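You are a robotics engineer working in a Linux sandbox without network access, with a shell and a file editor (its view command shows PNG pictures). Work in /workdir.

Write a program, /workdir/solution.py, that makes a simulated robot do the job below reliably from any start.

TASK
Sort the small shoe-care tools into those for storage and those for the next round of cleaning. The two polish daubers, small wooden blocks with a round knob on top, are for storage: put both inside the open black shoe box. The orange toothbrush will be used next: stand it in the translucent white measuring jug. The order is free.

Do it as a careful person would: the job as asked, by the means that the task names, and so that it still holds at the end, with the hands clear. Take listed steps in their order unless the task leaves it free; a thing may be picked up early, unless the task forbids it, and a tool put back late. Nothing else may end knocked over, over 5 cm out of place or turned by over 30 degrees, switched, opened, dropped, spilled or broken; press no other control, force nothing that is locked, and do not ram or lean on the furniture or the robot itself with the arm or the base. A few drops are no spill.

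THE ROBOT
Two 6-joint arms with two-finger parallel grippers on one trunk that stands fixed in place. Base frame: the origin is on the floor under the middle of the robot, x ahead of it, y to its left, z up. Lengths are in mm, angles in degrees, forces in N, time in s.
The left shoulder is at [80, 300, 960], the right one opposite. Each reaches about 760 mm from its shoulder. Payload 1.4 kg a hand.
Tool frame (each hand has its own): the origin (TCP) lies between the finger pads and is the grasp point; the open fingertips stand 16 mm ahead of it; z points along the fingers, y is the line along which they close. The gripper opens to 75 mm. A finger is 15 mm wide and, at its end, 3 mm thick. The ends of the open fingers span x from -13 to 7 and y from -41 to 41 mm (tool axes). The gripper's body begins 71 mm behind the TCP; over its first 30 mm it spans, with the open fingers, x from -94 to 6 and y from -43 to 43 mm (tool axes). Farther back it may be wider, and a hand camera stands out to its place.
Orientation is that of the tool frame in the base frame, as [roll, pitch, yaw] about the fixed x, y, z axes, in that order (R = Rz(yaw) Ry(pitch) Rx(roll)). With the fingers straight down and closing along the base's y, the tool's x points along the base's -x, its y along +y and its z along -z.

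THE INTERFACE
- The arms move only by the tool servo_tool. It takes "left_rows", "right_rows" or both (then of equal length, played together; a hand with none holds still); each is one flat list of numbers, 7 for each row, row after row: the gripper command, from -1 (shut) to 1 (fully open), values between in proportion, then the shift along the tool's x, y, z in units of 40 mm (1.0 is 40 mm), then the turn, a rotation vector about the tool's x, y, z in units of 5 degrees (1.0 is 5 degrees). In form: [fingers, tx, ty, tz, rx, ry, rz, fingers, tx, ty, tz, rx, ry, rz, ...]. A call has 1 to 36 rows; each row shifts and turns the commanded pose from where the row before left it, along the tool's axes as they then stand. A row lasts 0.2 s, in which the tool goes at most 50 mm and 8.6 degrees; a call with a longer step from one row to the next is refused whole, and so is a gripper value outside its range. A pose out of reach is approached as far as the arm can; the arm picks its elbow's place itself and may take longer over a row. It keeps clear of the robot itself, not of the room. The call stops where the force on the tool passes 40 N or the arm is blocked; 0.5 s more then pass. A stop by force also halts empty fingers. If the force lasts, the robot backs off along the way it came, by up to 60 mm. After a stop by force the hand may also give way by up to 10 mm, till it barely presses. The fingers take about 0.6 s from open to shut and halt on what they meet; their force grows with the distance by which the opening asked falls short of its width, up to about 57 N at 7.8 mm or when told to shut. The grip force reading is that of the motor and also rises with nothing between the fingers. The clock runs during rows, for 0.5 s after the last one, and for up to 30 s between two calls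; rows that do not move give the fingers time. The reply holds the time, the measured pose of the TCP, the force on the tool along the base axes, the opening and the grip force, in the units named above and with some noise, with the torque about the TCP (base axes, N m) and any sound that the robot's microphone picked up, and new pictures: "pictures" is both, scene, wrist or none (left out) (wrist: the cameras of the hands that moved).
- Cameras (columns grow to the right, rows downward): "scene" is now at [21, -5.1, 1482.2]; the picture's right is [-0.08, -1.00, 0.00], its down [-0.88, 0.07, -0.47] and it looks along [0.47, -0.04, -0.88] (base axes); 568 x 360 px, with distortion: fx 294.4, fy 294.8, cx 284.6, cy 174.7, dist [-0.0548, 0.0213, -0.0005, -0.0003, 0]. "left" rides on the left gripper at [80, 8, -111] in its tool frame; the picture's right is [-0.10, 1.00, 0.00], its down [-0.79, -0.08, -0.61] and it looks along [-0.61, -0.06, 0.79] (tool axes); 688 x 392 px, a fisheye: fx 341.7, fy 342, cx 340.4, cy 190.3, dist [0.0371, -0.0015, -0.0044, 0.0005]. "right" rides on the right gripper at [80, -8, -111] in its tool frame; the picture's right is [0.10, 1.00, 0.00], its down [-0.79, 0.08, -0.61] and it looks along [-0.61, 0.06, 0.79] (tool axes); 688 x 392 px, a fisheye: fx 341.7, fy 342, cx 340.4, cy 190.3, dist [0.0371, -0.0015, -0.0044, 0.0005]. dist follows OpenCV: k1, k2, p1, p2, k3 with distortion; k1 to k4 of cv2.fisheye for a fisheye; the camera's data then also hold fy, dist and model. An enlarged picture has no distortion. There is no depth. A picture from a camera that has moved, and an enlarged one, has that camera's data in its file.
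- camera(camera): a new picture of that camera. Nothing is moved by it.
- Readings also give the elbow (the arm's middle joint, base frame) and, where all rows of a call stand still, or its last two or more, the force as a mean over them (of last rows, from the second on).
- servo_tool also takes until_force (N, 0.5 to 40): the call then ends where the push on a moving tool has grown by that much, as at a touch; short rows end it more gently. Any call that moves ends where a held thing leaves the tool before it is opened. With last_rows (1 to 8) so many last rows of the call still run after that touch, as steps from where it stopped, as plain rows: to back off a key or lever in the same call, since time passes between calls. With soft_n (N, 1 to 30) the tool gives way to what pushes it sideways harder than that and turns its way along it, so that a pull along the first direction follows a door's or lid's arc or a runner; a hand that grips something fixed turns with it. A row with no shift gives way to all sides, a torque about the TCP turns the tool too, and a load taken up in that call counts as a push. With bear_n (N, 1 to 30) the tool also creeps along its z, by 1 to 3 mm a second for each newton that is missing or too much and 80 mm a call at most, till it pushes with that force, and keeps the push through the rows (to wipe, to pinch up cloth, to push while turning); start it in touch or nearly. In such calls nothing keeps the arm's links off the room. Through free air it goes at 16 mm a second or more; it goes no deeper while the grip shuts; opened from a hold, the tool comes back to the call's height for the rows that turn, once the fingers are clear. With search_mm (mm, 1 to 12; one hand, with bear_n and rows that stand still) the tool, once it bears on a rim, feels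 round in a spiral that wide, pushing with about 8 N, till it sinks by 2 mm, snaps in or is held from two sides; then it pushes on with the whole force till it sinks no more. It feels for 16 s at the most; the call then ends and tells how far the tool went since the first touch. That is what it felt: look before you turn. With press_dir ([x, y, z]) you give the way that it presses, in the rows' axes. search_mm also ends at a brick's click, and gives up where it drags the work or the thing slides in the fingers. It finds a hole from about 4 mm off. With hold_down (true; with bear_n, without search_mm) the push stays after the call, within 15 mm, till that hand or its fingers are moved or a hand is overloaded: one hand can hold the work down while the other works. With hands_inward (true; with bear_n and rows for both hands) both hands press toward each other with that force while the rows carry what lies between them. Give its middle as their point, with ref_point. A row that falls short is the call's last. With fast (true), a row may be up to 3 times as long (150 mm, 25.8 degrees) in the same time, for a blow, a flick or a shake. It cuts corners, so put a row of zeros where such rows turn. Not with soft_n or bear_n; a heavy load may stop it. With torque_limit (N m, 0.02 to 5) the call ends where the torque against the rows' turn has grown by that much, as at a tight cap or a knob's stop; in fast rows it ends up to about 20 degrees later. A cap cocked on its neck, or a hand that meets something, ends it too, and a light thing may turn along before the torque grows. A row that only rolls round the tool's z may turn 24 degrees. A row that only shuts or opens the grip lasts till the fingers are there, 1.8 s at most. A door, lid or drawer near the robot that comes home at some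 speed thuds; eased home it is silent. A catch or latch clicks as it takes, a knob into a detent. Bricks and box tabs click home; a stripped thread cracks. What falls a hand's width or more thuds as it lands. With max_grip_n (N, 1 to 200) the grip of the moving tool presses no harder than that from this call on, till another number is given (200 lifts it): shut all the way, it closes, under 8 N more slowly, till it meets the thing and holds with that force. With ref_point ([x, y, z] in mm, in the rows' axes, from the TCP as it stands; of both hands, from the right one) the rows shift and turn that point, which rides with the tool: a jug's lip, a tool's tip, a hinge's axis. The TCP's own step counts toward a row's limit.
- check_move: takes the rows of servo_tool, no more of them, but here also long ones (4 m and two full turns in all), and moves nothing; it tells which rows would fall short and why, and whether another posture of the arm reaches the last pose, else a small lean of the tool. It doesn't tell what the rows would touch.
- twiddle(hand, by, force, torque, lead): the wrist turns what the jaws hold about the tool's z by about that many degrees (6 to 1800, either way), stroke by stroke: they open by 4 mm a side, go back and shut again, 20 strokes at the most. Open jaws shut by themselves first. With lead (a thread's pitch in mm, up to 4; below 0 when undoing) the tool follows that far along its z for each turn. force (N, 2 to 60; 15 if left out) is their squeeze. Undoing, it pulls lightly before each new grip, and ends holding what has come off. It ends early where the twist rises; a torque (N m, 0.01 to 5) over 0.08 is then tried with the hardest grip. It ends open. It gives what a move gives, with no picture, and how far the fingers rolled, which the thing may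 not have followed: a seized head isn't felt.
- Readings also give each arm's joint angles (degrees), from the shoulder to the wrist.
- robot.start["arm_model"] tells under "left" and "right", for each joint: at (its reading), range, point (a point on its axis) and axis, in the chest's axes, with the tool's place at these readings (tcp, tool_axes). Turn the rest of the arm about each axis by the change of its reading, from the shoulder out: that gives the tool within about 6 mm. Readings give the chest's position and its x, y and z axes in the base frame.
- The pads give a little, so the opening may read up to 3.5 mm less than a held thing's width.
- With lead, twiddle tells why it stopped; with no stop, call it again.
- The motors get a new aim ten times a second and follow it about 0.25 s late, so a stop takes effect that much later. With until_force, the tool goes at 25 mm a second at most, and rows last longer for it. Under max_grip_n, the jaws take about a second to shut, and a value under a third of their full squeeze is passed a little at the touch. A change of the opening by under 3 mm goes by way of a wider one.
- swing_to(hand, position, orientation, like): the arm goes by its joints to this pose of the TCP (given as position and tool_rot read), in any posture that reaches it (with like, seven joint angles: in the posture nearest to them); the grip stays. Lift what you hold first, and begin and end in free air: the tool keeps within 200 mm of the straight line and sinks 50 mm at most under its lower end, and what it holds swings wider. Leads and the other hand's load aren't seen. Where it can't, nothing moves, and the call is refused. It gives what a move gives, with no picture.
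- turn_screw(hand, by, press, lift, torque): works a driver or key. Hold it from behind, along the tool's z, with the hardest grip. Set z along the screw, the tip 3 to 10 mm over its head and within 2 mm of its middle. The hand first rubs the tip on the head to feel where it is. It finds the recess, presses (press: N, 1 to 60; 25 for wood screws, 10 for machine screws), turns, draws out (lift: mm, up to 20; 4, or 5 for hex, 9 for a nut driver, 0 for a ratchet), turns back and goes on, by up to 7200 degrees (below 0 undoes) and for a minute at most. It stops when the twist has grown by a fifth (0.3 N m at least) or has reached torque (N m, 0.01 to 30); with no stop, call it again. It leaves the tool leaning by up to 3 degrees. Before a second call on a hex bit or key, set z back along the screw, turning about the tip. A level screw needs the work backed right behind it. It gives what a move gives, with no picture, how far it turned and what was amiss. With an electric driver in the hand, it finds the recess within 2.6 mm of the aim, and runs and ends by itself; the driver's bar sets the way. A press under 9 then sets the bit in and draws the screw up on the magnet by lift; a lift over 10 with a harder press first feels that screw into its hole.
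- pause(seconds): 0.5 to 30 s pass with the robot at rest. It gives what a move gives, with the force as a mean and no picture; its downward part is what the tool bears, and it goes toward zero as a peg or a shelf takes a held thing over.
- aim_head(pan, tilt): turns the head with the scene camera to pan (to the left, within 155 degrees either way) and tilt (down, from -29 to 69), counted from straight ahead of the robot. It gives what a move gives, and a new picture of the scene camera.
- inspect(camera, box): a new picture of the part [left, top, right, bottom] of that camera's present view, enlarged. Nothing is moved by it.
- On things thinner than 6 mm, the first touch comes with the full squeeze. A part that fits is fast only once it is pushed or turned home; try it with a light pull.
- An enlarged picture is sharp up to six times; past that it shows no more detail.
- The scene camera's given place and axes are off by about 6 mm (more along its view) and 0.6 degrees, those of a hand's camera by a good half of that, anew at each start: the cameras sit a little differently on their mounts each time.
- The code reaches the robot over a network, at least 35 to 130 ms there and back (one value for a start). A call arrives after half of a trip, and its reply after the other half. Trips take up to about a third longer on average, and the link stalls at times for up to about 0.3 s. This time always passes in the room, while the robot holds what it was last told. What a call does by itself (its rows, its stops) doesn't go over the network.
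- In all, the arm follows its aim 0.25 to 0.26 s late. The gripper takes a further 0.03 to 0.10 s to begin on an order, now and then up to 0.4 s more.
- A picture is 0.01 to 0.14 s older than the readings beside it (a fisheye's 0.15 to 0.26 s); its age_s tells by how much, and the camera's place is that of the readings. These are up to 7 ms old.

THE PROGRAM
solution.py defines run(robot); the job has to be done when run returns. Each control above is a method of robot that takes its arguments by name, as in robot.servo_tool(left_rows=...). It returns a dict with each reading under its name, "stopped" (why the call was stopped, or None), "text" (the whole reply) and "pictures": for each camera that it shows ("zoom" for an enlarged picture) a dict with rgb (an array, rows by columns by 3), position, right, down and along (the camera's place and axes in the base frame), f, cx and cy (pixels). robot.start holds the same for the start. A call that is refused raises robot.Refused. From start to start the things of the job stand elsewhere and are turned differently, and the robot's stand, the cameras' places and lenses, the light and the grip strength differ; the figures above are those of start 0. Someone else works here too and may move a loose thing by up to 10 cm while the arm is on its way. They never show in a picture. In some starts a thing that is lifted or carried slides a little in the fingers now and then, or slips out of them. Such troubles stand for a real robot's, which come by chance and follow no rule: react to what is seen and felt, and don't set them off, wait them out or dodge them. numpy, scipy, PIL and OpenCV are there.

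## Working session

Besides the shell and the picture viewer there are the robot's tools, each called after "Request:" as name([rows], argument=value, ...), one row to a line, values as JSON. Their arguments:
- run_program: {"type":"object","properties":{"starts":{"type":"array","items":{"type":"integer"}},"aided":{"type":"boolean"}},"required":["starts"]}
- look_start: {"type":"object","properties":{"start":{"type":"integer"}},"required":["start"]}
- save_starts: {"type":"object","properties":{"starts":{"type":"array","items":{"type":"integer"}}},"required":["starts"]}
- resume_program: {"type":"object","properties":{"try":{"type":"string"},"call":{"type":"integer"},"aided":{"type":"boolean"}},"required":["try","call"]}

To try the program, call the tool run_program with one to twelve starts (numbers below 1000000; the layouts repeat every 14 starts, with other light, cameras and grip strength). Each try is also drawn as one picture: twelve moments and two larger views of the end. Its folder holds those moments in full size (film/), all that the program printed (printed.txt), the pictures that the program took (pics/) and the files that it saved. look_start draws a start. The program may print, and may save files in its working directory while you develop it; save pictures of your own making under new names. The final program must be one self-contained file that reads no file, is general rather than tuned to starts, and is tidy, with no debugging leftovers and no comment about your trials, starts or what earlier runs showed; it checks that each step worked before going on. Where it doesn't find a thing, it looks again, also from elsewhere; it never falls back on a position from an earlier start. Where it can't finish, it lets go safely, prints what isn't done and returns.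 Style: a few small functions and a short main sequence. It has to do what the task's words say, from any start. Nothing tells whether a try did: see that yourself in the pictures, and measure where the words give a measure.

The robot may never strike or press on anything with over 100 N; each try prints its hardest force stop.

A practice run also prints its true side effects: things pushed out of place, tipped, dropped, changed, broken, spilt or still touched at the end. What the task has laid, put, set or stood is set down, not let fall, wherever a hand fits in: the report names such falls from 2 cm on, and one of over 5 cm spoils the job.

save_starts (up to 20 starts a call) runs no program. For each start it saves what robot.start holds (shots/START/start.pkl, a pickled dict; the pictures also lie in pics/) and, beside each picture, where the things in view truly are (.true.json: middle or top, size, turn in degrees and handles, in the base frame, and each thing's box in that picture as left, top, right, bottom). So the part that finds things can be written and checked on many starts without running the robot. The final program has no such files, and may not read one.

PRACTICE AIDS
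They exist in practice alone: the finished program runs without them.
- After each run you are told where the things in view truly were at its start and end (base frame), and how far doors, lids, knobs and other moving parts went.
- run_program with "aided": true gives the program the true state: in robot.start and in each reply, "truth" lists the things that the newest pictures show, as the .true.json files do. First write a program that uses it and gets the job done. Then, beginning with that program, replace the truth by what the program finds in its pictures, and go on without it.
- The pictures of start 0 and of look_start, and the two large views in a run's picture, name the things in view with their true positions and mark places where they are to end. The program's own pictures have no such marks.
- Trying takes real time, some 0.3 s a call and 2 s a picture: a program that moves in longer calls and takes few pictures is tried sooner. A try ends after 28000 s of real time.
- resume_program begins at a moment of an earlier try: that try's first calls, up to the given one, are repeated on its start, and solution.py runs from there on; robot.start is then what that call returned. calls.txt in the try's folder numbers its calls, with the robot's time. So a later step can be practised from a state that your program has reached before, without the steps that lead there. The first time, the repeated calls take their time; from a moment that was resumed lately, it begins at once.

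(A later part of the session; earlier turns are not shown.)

View /workdir/dev/v.png

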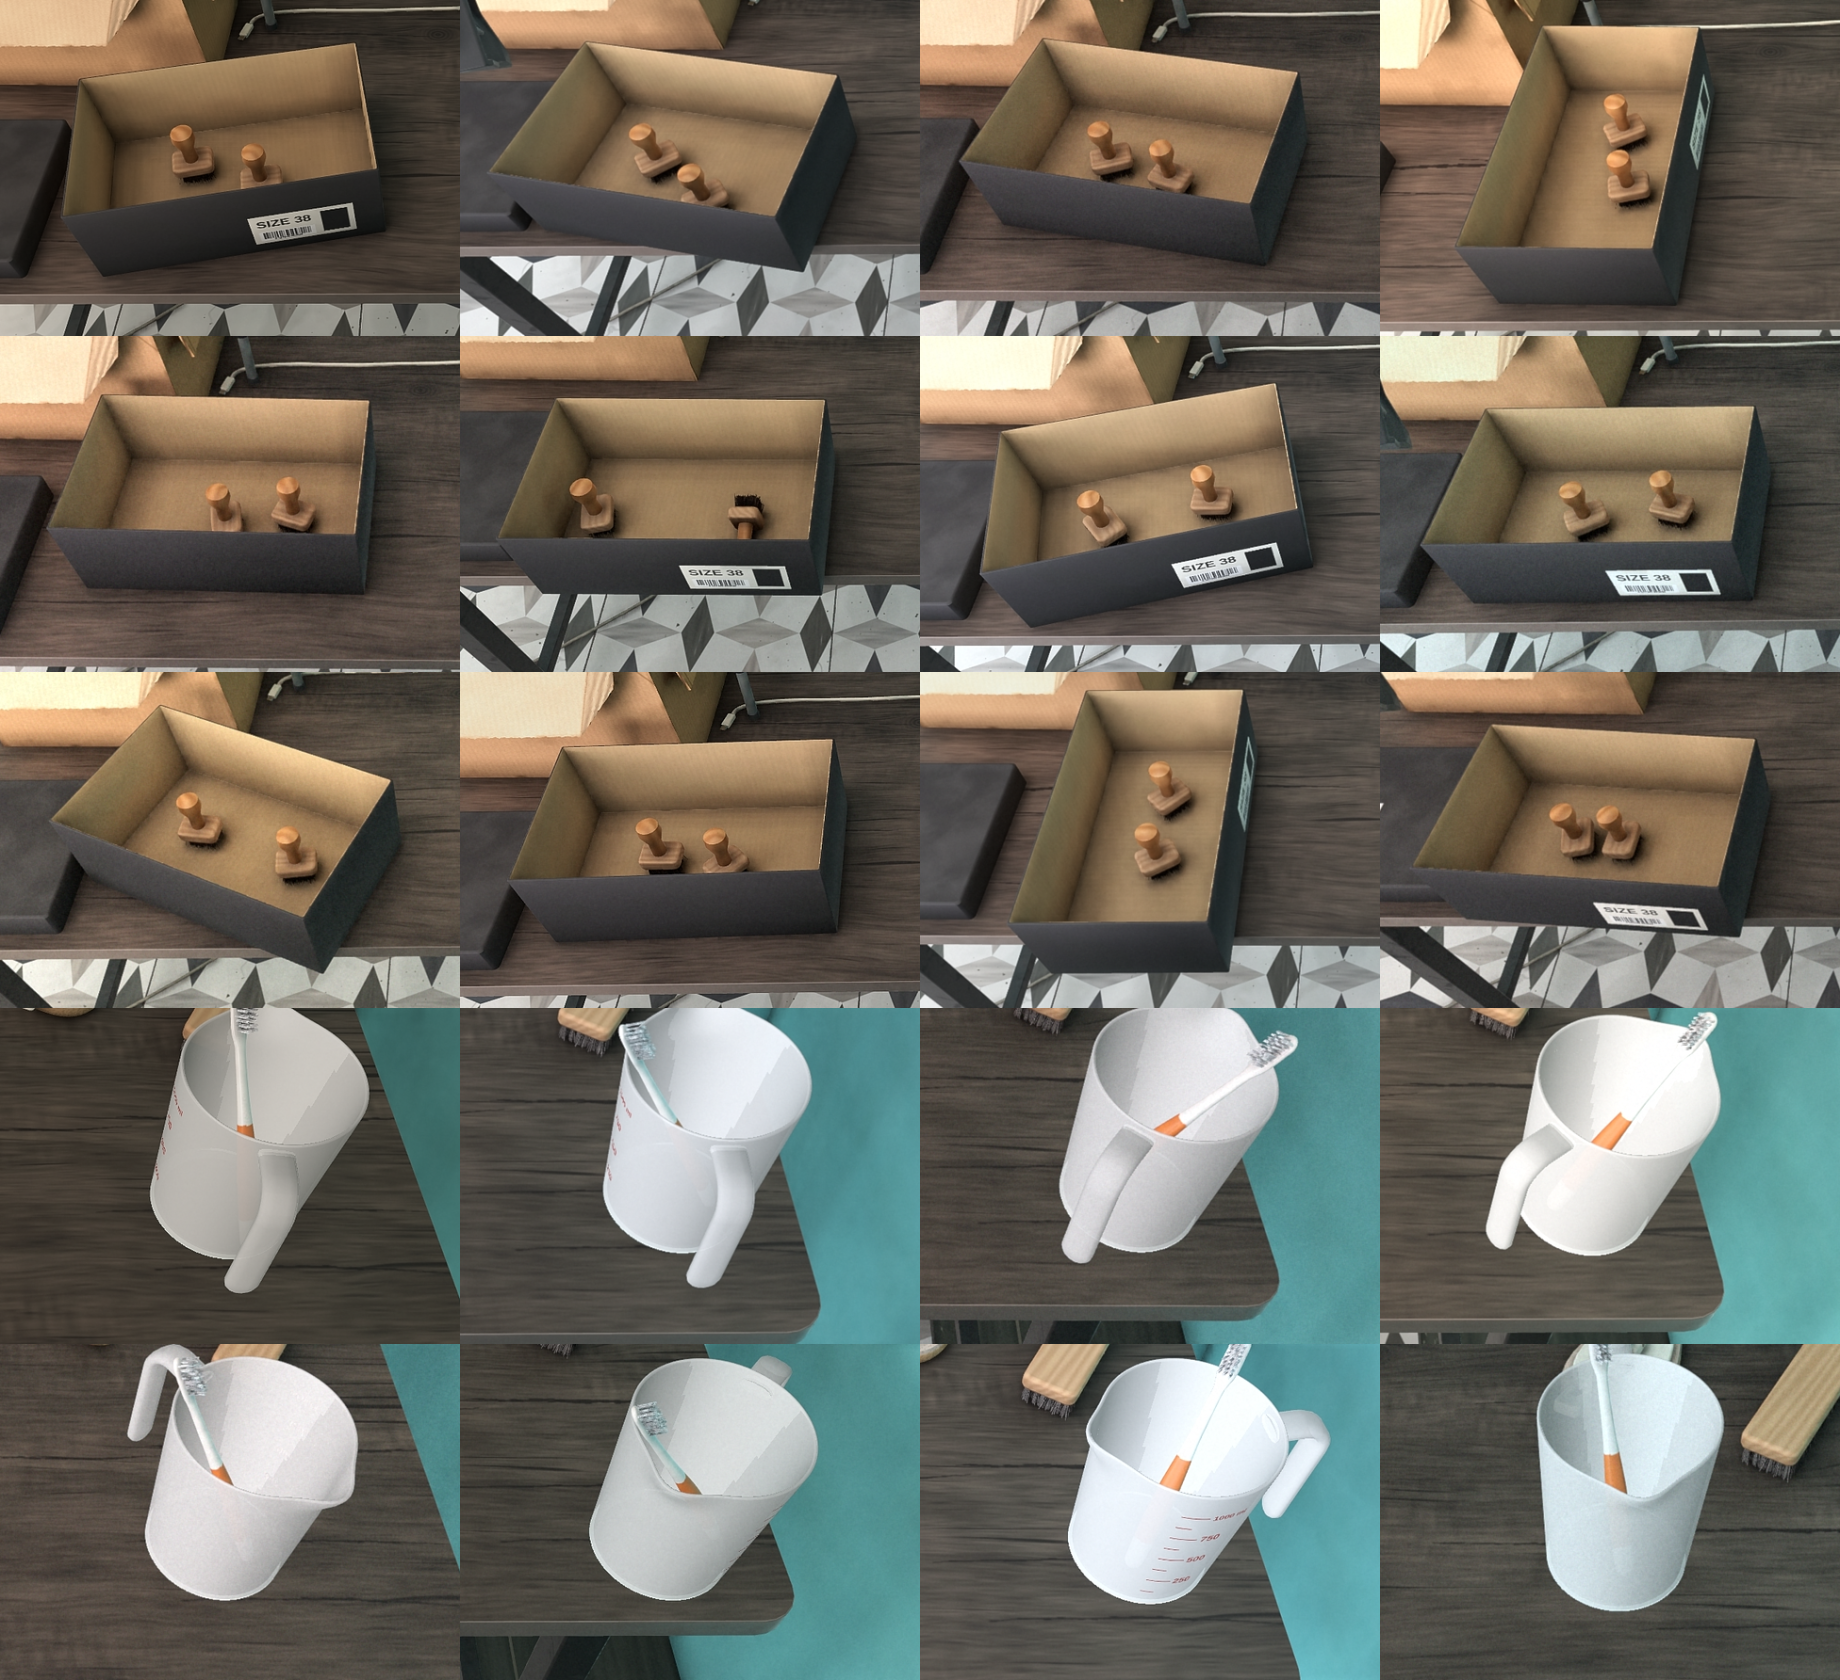

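```bash
cd /workdir && ls && ls src dev runs && cat src/1_geom.py && cat src/2_things.py
```

```text
__pycache__
dev
pics
runs
shots
solution.py
src
start0
dev:
base.py
build.sh
d1.py
e2.py
e3.py
e4.py
g.py
grid.py
kin.py
m.py
m0.png
m12.png
m6.png
models.py
mont.py
o.py
o2.py
r1.py
show.py
stub.py
tp.py
tr.py
v.png
v1.png
ws.py

runs:
002_start0
003_start0
004_start1
004_start4
005_start0
005_start5
006_start5
006_start7
007_start7
008_start14
008_start15
008_start16
008_start17
008_start20
008_start22
008_start23
008_start24
008_start25
008_start26
008_start27
008_start32

src:
1_geom.py
2_things.py
4_plan.py
5_hand.py
"""Put both polish daubers in the shoe box and stand the toothbrush in the measuring jug.

The head camera finds the things by fitting their outlines, a planner picks a hand and a grip
that reach and stay clear, and the hand's own camera corrects the last centimetres.
Poses are 4x4 matrices in the base frame (mm, degrees); most functions take stacks of them.
"""
import itertools
from dataclasses import dataclass, field, replace

import cv2
import numpy as np
from scipy.spatial.transform import Rotation

TABLE = 750.0
X, Y, Z = np.eye(3)
SIDES = {"left": 1, "right": -1}


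# ---------------------------------------------------------------- geometry

def shift(x=0.0, y=0.0, z=0.0):
    offset = np.stack(np.broadcast_arrays(x, y, z), axis=-1)
    pose = np.tile(np.eye(4), offset.shape[:-1] + (1, 1))
    pose[..., :3, 3] = offset
    return pose


def turn(axis, degrees):
    vector = np.asarray(degrees, float)[..., None] * axis
    pose = np.tile(np.eye(4), vector.shape[:-1] + (1, 1))
    matrices = Rotation.from_rotvec(vector.reshape(-1, 3), degrees=True).as_matrix()
    pose[..., :3, :3] = matrices.reshape(vector.shape + (3,))
    return pose


def combos(*factors):
    """All products that take one pose from each stack."""
    poses = np.eye(4)[None]
    for factor in factors:
        poses = (poses[:, None] @ factor.reshape(1, -1, 4, 4)).reshape(-1, 4, 4)
    return poses


def place(pose, points):
    return points @ np.swapaxes(pose[..., :3, :3], -1, -2) + pose[..., None, :3, 3]


def origin(pose):
    return pose[..., :3, 3]


def norm(vectors):
    return np.linalg.norm(vectors, axis=-1)


def angle_of(pose):
    cosine = (np.trace(pose[..., :3, :3], axis1=-2, axis2=-1) - 1) / 2
    return np.degrees(np.arccos(np.clip(cosine, -1, 1)))


DOWN = turn(Y, 180)


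# ---------------------------------------------------------------- the arms

UPPER_ARM, FOREARM, WRIST = 264.0, (245.0, 60.0), 74.0
TCP_FROM_WRIST = (44.0, 0.0, 166.3)
FULL_GAP = 75.0
JOINT_LOW = np.array([-145, -88, 2, -88, -88, -118])
JOINT_HIGH = np.array([145, 118, 175, 88, 88, 118])


def arm_foot(hand):
    return np.array([60.0, 300.0 * SIDES[hand], 960.0])


def arm_frames(hand, joints):
    """Frames at the elbow, the two wrist joints and the tool."""
    pan, shoulder, elbow, pitch, yaw, roll = np.moveaxis(joints, -1, 0)
    first = shift(*arm_foot(hand)) @ turn(Z, pan) @ shift(20) @ turn(Y, shoulder) @ shift(z=UPPER_ARM)
    second = first @ turn(Y, elbow - 90) @ shift(FOREARM[0], 0, FOREARM[1])
    third = second @ turn(Y, pitch) @ shift(WRIST)
    return first, second, third, third @ turn(Z, yaw) @ turn(Y, 90) @ turn(Z, roll) @ shift(*TCP_FROM_WRIST)


def solve_arm(hand, tool):
    """Joint angles for a tool pose, and about how many mm of reach are to spare there."""
    wrist = origin(tool) - tool[..., :3, :3] @ TCP_FROM_WRIST - arm_foot(hand)
    pan = np.arctan2(wrist[..., 1], wrist[..., 0])
    axes = (turn(Z, -np.degrees(pan)) @ tool)[..., :3, :3]
    dip = np.arctan2(-axes[..., 2, 2], axes[..., 0, 2])
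    yaw = np.arcsin(np.clip(axes[..., 1, 2], -1, 1))
    roll = np.arctan2(axes[..., 1, 0], axes[..., 1, 1])
    out = norm(wrist[..., :2]) - 20 - WRIST * np.cos(dip)
    up = wrist[..., 2] + WRIST * np.sin(dip)
    a, b, c = UPPER_ARM, np.hypot(*FOREARM), np.hypot(out, up)
    shoulder = np.arctan2(out, up) - np.arccos(np.clip((a * a + c * c - b * b) / (2 * a * c), -1, 1))
    elbow = np.arccos(np.clip((c * c - a * a - b * b) / (2 * a * b), -1, 1)) + np.arctan2(*FOREARM[::-1])
    joints = np.degrees(np.stack([pan, shoulder, elbow, dip + np.pi / 2 - shoulder - elbow, yaw, roll], -1))
    slack = np.minimum(joints - JOINT_LOW, JOINT_HIGH - joints).min(-1)
    return joints, np.minimum(a + b - c, 2.5 * slack)


def within_reach(hand, tool, pivot, spare=12.0):
    """The tool pose, leant outward about a point by as little as brings it within reach."""
    away = (origin(tool) - arm_foot(hand)) * [1, 1, 0]
    axis = np.cross(away / norm(away)[..., None], Z)
    centre = shift(*np.moveaxis(pivot, -1, 0))
    relative = shift(*np.moveaxis(-pivot, -1, 0)) @ tool
    options = np.array([centre @ turn(axis, lean) @ relative for lean in range(0, 19, 3)])
    best = np.minimum(solve_arm(hand, options)[1], spare).argmax(0)
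    return np.take_along_axis(options, best[None, ..., None, None], 0)[0]


def joint_path(hand, tools, steps):
    """Tool poses along the way that goes by the joints through the given ones."""
    joints = solve_arm(hand, np.array(tools))[0]
    legs = [np.linspace(a, b, steps, endpoint=False) for a, b in zip(joints, joints[1:])]
    return arm_frames(hand, np.concatenate(legs + [joints[-1:]]))[-1]


FINGERTIP_BALLS = np.array([(0, 1, 10, 7), (-5, 2, -4, 10)])
FINGER_BALLS = np.array([(-3, 4, -22, 10), (-22, 4, -24, 10), (-6, 10, -40, 12), (-42, 8, -40, 12),
                         (-8, 16, -57, 15), (-35, 16, -57, 15), (-60, 16, -57, 14), (-84, 16, -59, 12)])
BODY_BALLS = np.array([(-14, 26, -82, 19), (-14, -26, -82, 19), (-74, 26, -82, 19), (-74, -26, -82, 19),
                       (-44, 0, -105, 36), (-44, 0, -140, 32), (5, 0, -123, 9), (30, 0, -123, 9),
                       (55, 0, -123, 9), (88, 6, -122, 17), (88, -6, -122, 17)])


def hand_balls(gap):
    """Balls (x, y, z, radius) that fill the hand in the tool frame; the fingertips' come first."""
    finger = np.vstack([FINGERTIP_BALLS, FINGER_BALLS]) + [0, gap / 2, 0, 0]
    return np.vstack([np.stack([finger, finger * [1, -1, 1, 1]], 1).reshape(-1, 4), BODY_BALLS])


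def arm_balls(hand, tool, gap):
    """Centres (base frame) and radii of the balls that fill the hand, the wrist and the forearm."""
    balls = hand_balls(gap)
    elbow, pitch, yaw, _ = arm_frames(hand, solve_arm(hand, tool)[0])
    links = [origin(yaw), origin(yaw @ shift(z=55))]
    links += [origin(pitch) + part * (origin(elbow) - origin(pitch)) for part in (0, .25, .5, .75, 1)]
    centres = np.concatenate([place(tool, balls[:, :3]), np.stack(links, -2)], -2)
    return centres, np.concatenate([balls[:, 3], [42, 46, 50, 48, 52, 55, 55]])


# ---------------------------------------------------------------- the things

@dataclass(eq=False)
class Kind:
    """A thing's shape in its own frame, whose origin lies on the table."""
    name: str
    parts: list                # (colour, corners) of convex pieces, later ones drawn over earlier
    balls: np.ndarray = None   # (x, y, z, radius) that fill it
    grips: np.ndarray = None   # tool poses that hold it
    costs: np.ndarray = None   # how much less each grip is liked, in mm of clearance
    homing: np.ndarray = None  # the grips with which it may fit into the box or the jug
    sides: int = 1             # each grip works from so many sides, evenly spread around it
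    gap: float = 0.0           # the opening to come with
    width: tuple = ()          # the openings at which it is held


@dataclass(eq=False)
class Thing:
    kind: Kind
    pose: np.ndarray


@dataclass
class Scene:
    box: Thing = None
    jug: Thing = None
    loose: list = field(default_factory=list)   # daubers and toothbrush on the table
    stored: list = field(default_factory=list)  # those that are in the box or the jug
    edge: float = None                          # x of the table's near edge
    clutter: np.ndarray = None                  # map of the distance to whatever else is on the table


CIRCLE = np.exp(2j * np.pi * np.arange(20) / 20)


def lathe(*profile):
    """A solid turned about z, from (radius, z) pairs."""
    return np.array([(r * c.real, r * c.imag, z) for r, z in profile for c in CIRCLE])


def rod(*profile):
    """A solid lying along x, from (x, half width, half height) triples."""
    return np.array([(x, w * c.real, 4 + h * c.imag) for x, w, h in profile for c in CIRCLE[::2]])


def slab(length, width, low, high, bevel=0.0, x=0.0):
    return np.array([(x + i * (length / 2 - a), j * (width / 2 - b), z) for i in (-1, 1) for j in (-1, 1)
                     for a, b in ((bevel, 0), (0, bevel)) for z in (low, high)])


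def tilt_of(grips):
    return np.degrees(np.arccos(np.clip(-grips[:, 2, 2], -1, 1)))


BOX_INSIDE, BOX_HEIGHT, BOX_FLOOR = np.array([305.0, 185.0]), 116.0, 3.0
JUG_RADII, JUG_HEIGHT, JUG_FLOOR = (50.0, 60.0), 145.0, 4.0
CLUTTER_HEIGHT = 60.0
MAP_CORNER, MAP_CELL, MAP_SHAPE = np.array([320.0, -480.0]), 4.0, (130, 220)

BOX = Kind("shoe box", [("black", slab(311, 191, 0, BOX_HEIGHT)),
                        ("wood", slab(*BOX_INSIDE, BOX_HEIGHT, BOX_HEIGHT))])
JUG = Kind("measuring jug",
           [("white", lathe((JUG_RADII[0], 0), (JUG_RADII[1], JUG_HEIGHT))),
            ("white", np.vstack([lathe((50, 100), (JUG_RADII[1], JUG_HEIGHT)), (-72, 0, JUG_HEIGHT)])),
            ("white", slab(36, 20, 122, 138, x=74)), ("white", slab(10, 20, 32, 130, 3, x=94))],
           balls=np.array([(74, 0, 128, 16)] + [(92, 0, z, 14) for z in (40, 62, 84, 106, 126)]))

DAUBER_PARTS = [("wood", np.vstack([slab(46, 34, 19, 26, 5), slab(41, 29, 16.5, 29.5, 4)])),
                ("wood", lathe((8, 29), (7.5, 51))),
                ("wood", lathe((7.5, 51), (13, 65), (12.7, 74), (8, 78), (2, 80)))]
DAUBER_BALLS = np.array([(9, 0, 16, 19), (-9, 0, 16, 19), (0, 0, 44, 9), (0, 0, 68, 13)])


def standing_dauber():
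    """It is taken by the knob, from any side."""
    grips = combos(shift(z=68), turn(Y, -np.arange(0, 73, 3)), DOWN, shift(8, 0, 6))
    return Kind("dauber", DAUBER_PARTS, DAUBER_BALLS, grips, tilt_of(grips) / 15,
                np.ones(len(grips), bool), sides=60, gap=50.0, width=(9, 30))


def lying_dauber(spin, thickness):
    """It lies on one of its sides with the knob toward x, and is taken by the block."""
    laid = shift(-20, 0, thickness / 2) @ turn(Y, 94) @ turn(Z, spin)
    grips = combos(shift(z=20), turn(X, [0, -12, 12, -24, 24]), turn(Y, -np.arange(-24, 55, 6)),
                   DOWN, shift(2, 0, -4))
    return Kind("dauber", [(colour, place(laid, corners)) for colour, corners in DAUBER_PARTS],
                np.c_[place(laid, DAUBER_BALLS[:, :3]), DAUBER_BALLS[:, 3]], grips,
                tilt_of(grips) / 15 + 15 * np.abs(grips[:, 2, 1]), np.ones(len(grips), bool),
                sides=2, gap=75.0, width=(24, 60))


def toothbrush():
    """The origin is the end of the handle. Held by the neck, with the fingers slanting toward the
    handle, it reaches the jug's floor while the hand stays above the rim."""
    parts = [("white", rod((0, 3, 2), (5, 6.5, 4), (25, 7, 4))),
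             ("white", rod((96, 5, 3.5), (150, 3, 2.5))),
             ("white", np.vstack([rod((150, 3, 2.5)), slab(30, 12, 1, 6, 3, x=175)])),
             ("white", slab(25, 10, 6, 15, 2, x=176)),
             ("orange", rod((25, 7, 4), (55, 7.8, 4), (96, 5, 3.5)))]
    balls = np.array([(x, 0, 5, 8) for x in (6, 30, 55, 80, 105, 130, 155, 182)])
    grips = combos(shift([20, 50, 85, 140], 0, 9), turn(Z, [0, 180]), turn(X, [0, -8, 8, -16, 16]),
                   turn(Y, -np.arange(-28, 53, 4)), DOWN, shift(z=-9))
    along, aslant = grips[:, 0, 3], np.abs(grips[:, 2, 1])
    return Kind("toothbrush", parts, balls, grips, tilt_of(grips) / 30 + 25 * aslant + np.abs(along - 85) / 40,
                (along > 110) & (grips[:, 0, 2] < -.15) & (aslant < .2), gap=36.0, width=(0.8, 20))


DAUBERS = [standing_dauber(), lying_dauber(90, 34), lying_dauber(0, 46)]
TOOTHBRUSH = toothbrush()


def balls_of(thing):
    return np.c_[place(thing.pose, thing.kind.balls[:, :3]), thing.kind.balls[:, 3]]


def inside(thing, points):
    """Points of the base frame in the thing's own frame."""
    return (points - origin(thing.pose)) @ thing.pose[:3, :3]


def past_box_wall(box, points):
    """How far outside the box's walls the points are, seen from above (negative inside)."""
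    excess = np.abs(inside(box, points)[..., :2]) - BOX_INSIDE / 2
    return norm(np.maximum(excess, 0)) + np.minimum(excess.max(-1), 0)


def past_jug_wall(jug, points):
    local = inside(jug, points)
    return norm(local[..., :2]) - np.interp(local[..., 2], (0, JUG_HEIGHT), JUG_RADII)


def past_clutter(scene, points):
    cells = np.clip((points[..., :2] - MAP_CORNER) / MAP_CELL + .5, 0, np.subtract(MAP_SHAPE, 1)).astype(int)
    return scene.clutter[cells[..., 0], cells[..., 1]]
```

```bash
cd /workdir && cat src/4_plan.py && cat src/5_hand.py
```

```text
# ---------------------------------------------------------------- planning

AMPLE, ENOUGH, LEAST = 28.0, 14.0, -6.0  # clearances
STANDOFF = 55.0                          # the hand waits this far back from a grip
LIFT = np.array([0, 0, 145.0])
CARTON_CORNER = (645.0, 320.0)           # a tall carton stands beyond and left of this
PARKED = {hand: shift(370, 380 * side, 1120) @ turn(Z, 14 * side) @ turn(Y, -45) @ DOWN for hand, side in SIDES.items()}


@dataclass
class Move:
    """One hand takes a thing to a goal pose, coming down along the entry vector."""
    quality: float
    hand: str
    thing: Thing
    grip: np.ndarray
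    goal: np.ndarray
    entry: np.ndarray
    home: Thing = None   # the box or the jug; None for another place on the table


def room_around(scene, thing, centres):
    """Distance of points from all that stands on the table, but for the thing itself."""
    height = centres[..., 2] - TABLE
    box = np.hypot(past_box_wall(scene.box, centres), np.maximum(height - BOX_HEIGHT, 0))
    jug = np.hypot(past_jug_wall(scene.jug, centres), np.maximum(height - JUG_HEIGHT, 0))
    clutter = np.hypot(past_clutter(scene, centres), np.maximum(height - CLUTTER_HEIGHT, 0))
    carton = (CARTON_CORNER - centres[..., :2]).max(-1) + 15
    others = [other for other in scene.loose + scene.stored + [scene.jug] if other is not thing]
    balls = np.vstack([balls_of(other) for other in others])
    flat = centres.reshape(-1, 3)
    squares = (flat ** 2).sum(1)[:, None] - 2 * flat @ balls[:, :3].T + (balls[:, :3] ** 2).sum(1)
    rest = (np.sqrt(np.maximum(squares, 0)) - balls[:, 3]).min(1).reshape(height.shape)
    return np.minimum.reduce([box - 2, jug - 2, clutter, carton, rest])


def clearance(scene, thing, hand, tools, grip=None):
    """The arm's least clearance at each tool pose; with a grip, the thing is in the hand."""
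    centres, radii = arm_balls(hand, tools, thing.kind.gap)
    above_table = (centres[..., 2] - TABLE - radii)[..., 8:]
    room = np.minimum((room_around(scene, thing, centres) - radii).min(-1), above_table.min(-1) + 4)
    if grip is not None:
        load = place(tools @ np.linalg.inv(grip), thing.kind.balls[:, :3])
        room = np.minimum(room, (room_around(scene, thing, load) - thing.kind.balls[:, 3]).min(-1) + 16)
    return room


def ease(scene, thing, hand, tools, grip=None):
    """Clearance or spare reach, whichever is shorter."""
    return np.minimum(clearance(scene, thing, hand, tools, grip), solve_arm(hand, tools)[1] + 12)


def roomy_gap(scene, thing, hand, tool):
    """An opening as much wider than the least one as there is room for."""
    spare = clearance(scene, thing, hand, tool[None])[0] - ENOUGH
    return min(thing.kind.gap + 2 * np.clip(spare, 0, 10), FULL_GAP)


def way_up(hand, tools, pivot, entry, parts=(.15, .4, .7, 1)):
    """Tool poses that rise along the entry vector, leaning outward where the reach asks for it."""
    steps = [part * entry + 0 * pivot for part in parts]
    return [within_reach(hand, shift(*np.moveaxis(step, -1, 0)) @ tools, pivot + step) for step in steps]


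def lift_way(hand, poses, grip, entry=LIFT):
    """From where the thing rests up into free air."""
    return [poses @ grip] + way_up(hand, poses @ grip, origin(poses), entry)


def reach_way(hand, poses, grip, entry=LIFT):
    """From the grip back along the fingers and up into free air."""
    back = poses @ grip @ shift(z=-STANDOFF)
    return [poses @ grip, back] + way_up(hand, back, origin(back), entry * [0, 0, .75], (.35, .7, 1))


def way_across(scene, thing, hand, start, end, grip=None):
    """Tool poses through free air, bent up and toward the robot as little as clears what is between."""
    level = joint_path(hand, [start, end], 12)[1:-1]
    arch = np.sin(np.linspace(0, np.pi, 13)[1:-1]) ** .5
    ways = []
    for pull, rise in itertools.product((0, 25, 50), (0, 20, 40, 70, 100, 140)):
        bent = shift(-pull * arch, 0, rise * arch) @ level
        way = within_reach(hand, bent, origin(bent))
        room = min(clearance(scene, thing, hand, way, grip).min(), 45)
        ways.append((room + 5 * min(solve_arm(hand, way)[1].min(), 0) - pull / 5 - rise / 8, [*way, end]))
    return max(ways, key=lambda rated: rated[0])[1]


def rate(scene, thing, hand, poses, grips, entries=LIFT, taking=False):
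    """The least ease in putting the thing down at each pose with the grip, or in taking it there."""
    poses, grips = np.broadcast_arrays(poses, grips)
    entries = np.broadcast_to(entries, (len(poses), 3))
    quality = np.where(solve_arm(hand, poses @ grips)[1] > 3, AMPLE, -np.inf)
    live = np.flatnonzero(quality > 0)
    if len(live):
        quality[live] = np.minimum(AMPLE, ease(scene, thing, hand, poses[live] @ grips[live]))
    for way in (lift_way, reach_way) if taking else (lift_way,):
        live = np.flatnonzero(quality > LEAST)
        if len(live):
            for tools in way(hand, poses[live], grips[live], entries[live]):
                here = ease(scene, thing, hand, tools, grips[live] if way is lift_way else None)
                quality[live] = np.minimum(quality[live], here)
    return quality


def places_in_box(box):
    """Poses on the box's floor with their entry vectors and costs; the middle is liked best."""
    spots = combos(shift(np.arange(-100, 101, 25)), shift(y=np.arange(-40, 41, 20), z=BOX_FLOOR))
    poses = combos(box.pose, spots, turn(Z, np.arange(0, 360, 15)))
    return poses, np.tile(LIFT, (len(poses), 1)), norm(origin(poses) - origin(box.pose)) / 40


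def places_in_jug(jug):
    """Poses that lean across the jug, head up; the handle's end enters through the middle."""
    poses = combos(jug.pose, turn(Z, np.arange(0, 360, 15)), shift(-30, 0, JUG_FLOOR + 2),
                   turn(Y, np.array([26, 19, 12]) - 90), turn(X, np.arange(0, 360, 20)), shift(z=-4))
    entries = (origin(jug.pose) - origin(poses)) * [1, 1, 0] + (JUG_HEIGHT + 25) * Z
    return poses, entries, (np.degrees(np.arcsin(poses[:, 2, 0])) - 64) / 3


def places_on_table(scene, thing):
    """Poses with room all around the thing and its middle well on the table."""
    kind, centres = thing.kind, thing.kind.balls[:, :3]
    grid = combos(shift(np.arange(scene.edge + 45, 621, 20)), shift(y=np.arange(-220, 161, 20), z=TABLE))
    poses = combos(grid, turn(Z, np.arange(0, 360, 10 if kind is TOOTHBRUSH else 60)), shift(-centres[:, 0].mean()))
    points = place(poses, centres)
    outside = (past_box_wall(scene.box, points) > 0) & (past_jug_wall(scene.jug, points) > 0)
    roomy = room_around(scene, thing, points) - kind.balls[:, 3] > (12 if kind is TOOTHBRUSH else 30)
    return poses[(outside & roomy & (points[..., 0] > scene.edge - 25)).all(-1)]


def from_all_sides(kind, numbers):
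    """The grips with these numbers from each of their sides, and the number of each."""
    sides = turn(Z, np.arange(kind.sides) * 360 / kind.sides)
    return combos(sides, kind.grips[numbers]), np.tile(numbers, kind.sides)


def home_of(scene, thing):
    """Where the thing belongs, and the hand that is nearer to there."""
    home = scene.jug if thing.kind is TOOTHBRUSH else scene.box
    return home, min(SIDES, key=lambda hand: norm(origin(home.pose) - arm_foot(hand)))


def way_home(scene, thing, grip):
    """The best place in the box or the jug for the thing, held by this grip."""
    home, hand = home_of(scene, thing)
    poses, entries, costs = places_in_jug(home) if home.kind is JUG else places_in_box(home)
    quality = rate(scene, thing, hand, poses, grip, entries) - costs
    best = quality.argmax()
    return Move(quality[best], hand, thing, grip, poses[best], entries[best], home)


def rate_at_home(scene, thing):
    """For each of the thing's grips, how well it can be set down where it belongs."""
    return np.array([way_home(scene, thing, grip).quality if homing else -np.inf
                     for grip, homing in zip(thing.kind.grips, thing.kind.homing)])


def plan_direct(scene, thing, at_home):
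    """The best move that takes the thing straight home."""
    grips, numbers = from_all_sides(thing.kind, np.flatnonzero(thing.kind.homing))
    hand = home_of(scene, thing)[1]
    taking = rate(scene, thing, hand, thing.pose, grips, taking=True) - thing.kind.costs[numbers]
    quality = np.minimum(taking, at_home[numbers])
    best = (quality + .05 * (taking + at_home[numbers])).argmax()
    return replace(way_home(scene, thing, grips[best]), quality=quality[best])


def spread(values, count, margin):
    """The numbers of the best value and of others, spread evenly over those that come near it."""
    order = np.argsort(-values)[:(values > max(values.max() - margin, LEAST)).sum()]
    return order[np.unique(np.linspace(0, len(order) - 1, min(count, len(order))).astype(int))]


def effort(kind, poses, goals):
    """A measure of how far a thing has to be shifted and turned."""
    turning = angle_of(np.linalg.inv(poses) @ goals) / 90 if kind.sides <= 2 else 0
    middle = shift(kind.balls[:, 0].mean())
    return norm(origin(goals @ middle) - origin(poses @ middle)) / 150 + turning


def prospects(scene, thing, poses, at_home):
    """How well the thing could be taken home from each pose, if need be by way of another."""
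    kind, hand = thing.kind, home_of(scene, thing)[1]
    grips, numbers = from_all_sides(kind, spread(at_home, 5 if kind.sides > 1 else 15, 14))
    worth = np.full(len(poses), -np.inf)
    for i in range(0, len(grips), 1 if len(grips) < 20 else 17):
        taking = rate(scene, thing, hand, poses, grips[i], taking=True) - kind.costs[numbers[i]]
        worth = np.maximum(worth, np.minimum(taking, at_home[numbers[i]]))
    worth -= np.maximum(scene.edge + 40 - place(poses, kind.balls[:, :3])[..., 0].min(-1), 0) / 8
    good = spread(worth, 40, 8)
    onward = worth[good] - 6 - 6 * effort(kind, poses[:, None], poses[good])
    return np.maximum(worth, onward.max(1, initial=-np.inf))


def plan_detours(scene, thing, at_home):
    """Moves to places on the table from which the thing is easier to take home than now."""
    kind = thing.kind
    poses = np.concatenate([thing.pose[None], places_on_table(scene, thing)])
    worth = prospects(scene, thing, poses, at_home)
    better = np.flatnonzero(worth > max(worth[0] + 3, LEAST))
    if not len(better):
        return []
    better = better[spread(worth[better], 250, 20)]
    poses, worth = poses[better], worth[better]
    grips, numbers = from_all_sides(kind, np.arange(len(kind.grips)))
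    moves = []
    for hand in SIDES:
        taking = rate(scene, thing, hand, thing.pose, grips, taking=True) - kind.costs[numbers]
        for i in spread(taking, 24, 10):
            putting = np.minimum(worth, rate(scene, thing, hand, poses, grips[i]) - kind.costs[numbers[i]])
            quality = np.minimum(putting, taking[i]) + .1 * (putting + taking[i] - 2 * ENOUGH)
            quality -= effort(kind, thing.pose, poses) / 2 + 2
            moves.append(Move(quality.max(), hand, thing, grips[i], poses[quality.argmax()], LIFT))
    return moves


def plan_move(scene):
    """The next move: straight home where that leaves enough room, the farthest dauber first;
    else the best of those and of the moves to a better place on the table."""
    things = sorted(scene.loose, key=lambda thing: (thing.kind is TOOTHBRUSH, -thing.pose[0, 3]))
    at_home, moves = {}, []
    for thing in things:
        at_home[thing] = rate_at_home(scene, thing)
        moves.append(plan_direct(scene, thing, at_home[thing]))
        if moves[-1].quality >= ENOUGH:
            return moves[-1]
    for thing in things:
        moves += plan_detours(scene, thing, at_home[thing])
    return max((move for move in moves if move.quality > LEAST), key=lambda move: move.quality, default=None)


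# ---------------------------------------------------------------- moving a hand

class Hand:
    """One arm: its last reading and the opening that its fingers are told to keep."""

    def __init__(self, robot, name):
        self.robot, self.name = robot, name
        self.reading = robot.start
        self.opening = FULL_GAP

    @property
    def tool(self):
        pose = shift(*self.reading[self.name + "_position"])
        pose[:3, :3] = Rotation.from_euler("xyz", self.reading[self.name + "_tool_rot"], degrees=True).as_matrix()
        return pose

    @property
    def gap(self):
        return self.reading[self.name + "_finger_gap"]

    def play(self, tools, **options):
        """Send the steps between tool poses as rows; False if the robot stopped on the way."""
        steps = np.linalg.inv(tools[:-1]) @ tools[1:]
        turns = Rotation.from_matrix(steps[:, :3, :3]).as_rotvec(degrees=True)
        rows = np.c_[np.full(len(steps), 2 * self.opening / FULL_GAP - 1), origin(steps) / 40, turns / 5]
        for first in range(0, len(rows), 36):
            options[self.name + "_rows"] = rows[first:first + 36].ravel().tolist()
            self.reading = self.robot.servo_tool(**options)
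            if self.reading["stopped"]:
                return False
        return True

    def follow(self, tools, step=32.0, **options):
        """Go by the joints through the tool poses, starting and ending gently."""
        dense = joint_path(self.name, [self.tool] + list(tools), 60)
        steps = np.linalg.inv(dense[:-1]) @ dense[1:]
        length = np.r_[0, np.cumsum(np.maximum(norm(origin(steps)), 5 * angle_of(steps)) + 1e-6)]
        count = int(length[-1] / step) + 2
        speeds = np.minimum(np.minimum(np.arange(count) + 1, count - np.arange(count)), 2)
        picks = np.searchsorted(length, np.cumsum(speeds) / speeds.sum() * length[-1] - 1e-7)
        return self.play(np.array([self.tool, *dense[picks[:-1]], tools[-1]]), **options)

    def settle(self, tool, within=3.0):
        """Make up for the lag of the soft joints; tells whether the hand has got to the pose."""
        for _ in range(3):
            miss = origin(tool) - origin(self.tool)
            if norm(miss) < within or not self.follow([shift(*(-.25 * miss)) @ tool], step=10):
                break
        return norm(origin(self.tool) - origin(tool)) < within + 9

    def set_fingers(self, opening):
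        self.opening = opening
        self.play(np.array([np.eye(4)] * 2))
        self.play(np.array([np.eye(4)] * 3))

    def touch_down(self):
        """Sink until the hand or its load bears lightly on something; tells how far."""
        start = self.tool
        self.play(np.array([np.eye(4)] * 16), bear_n=3, press_dir=(-start[2, :3]).tolist())
        return start[2, 3] - self.tool[2, 3]
```

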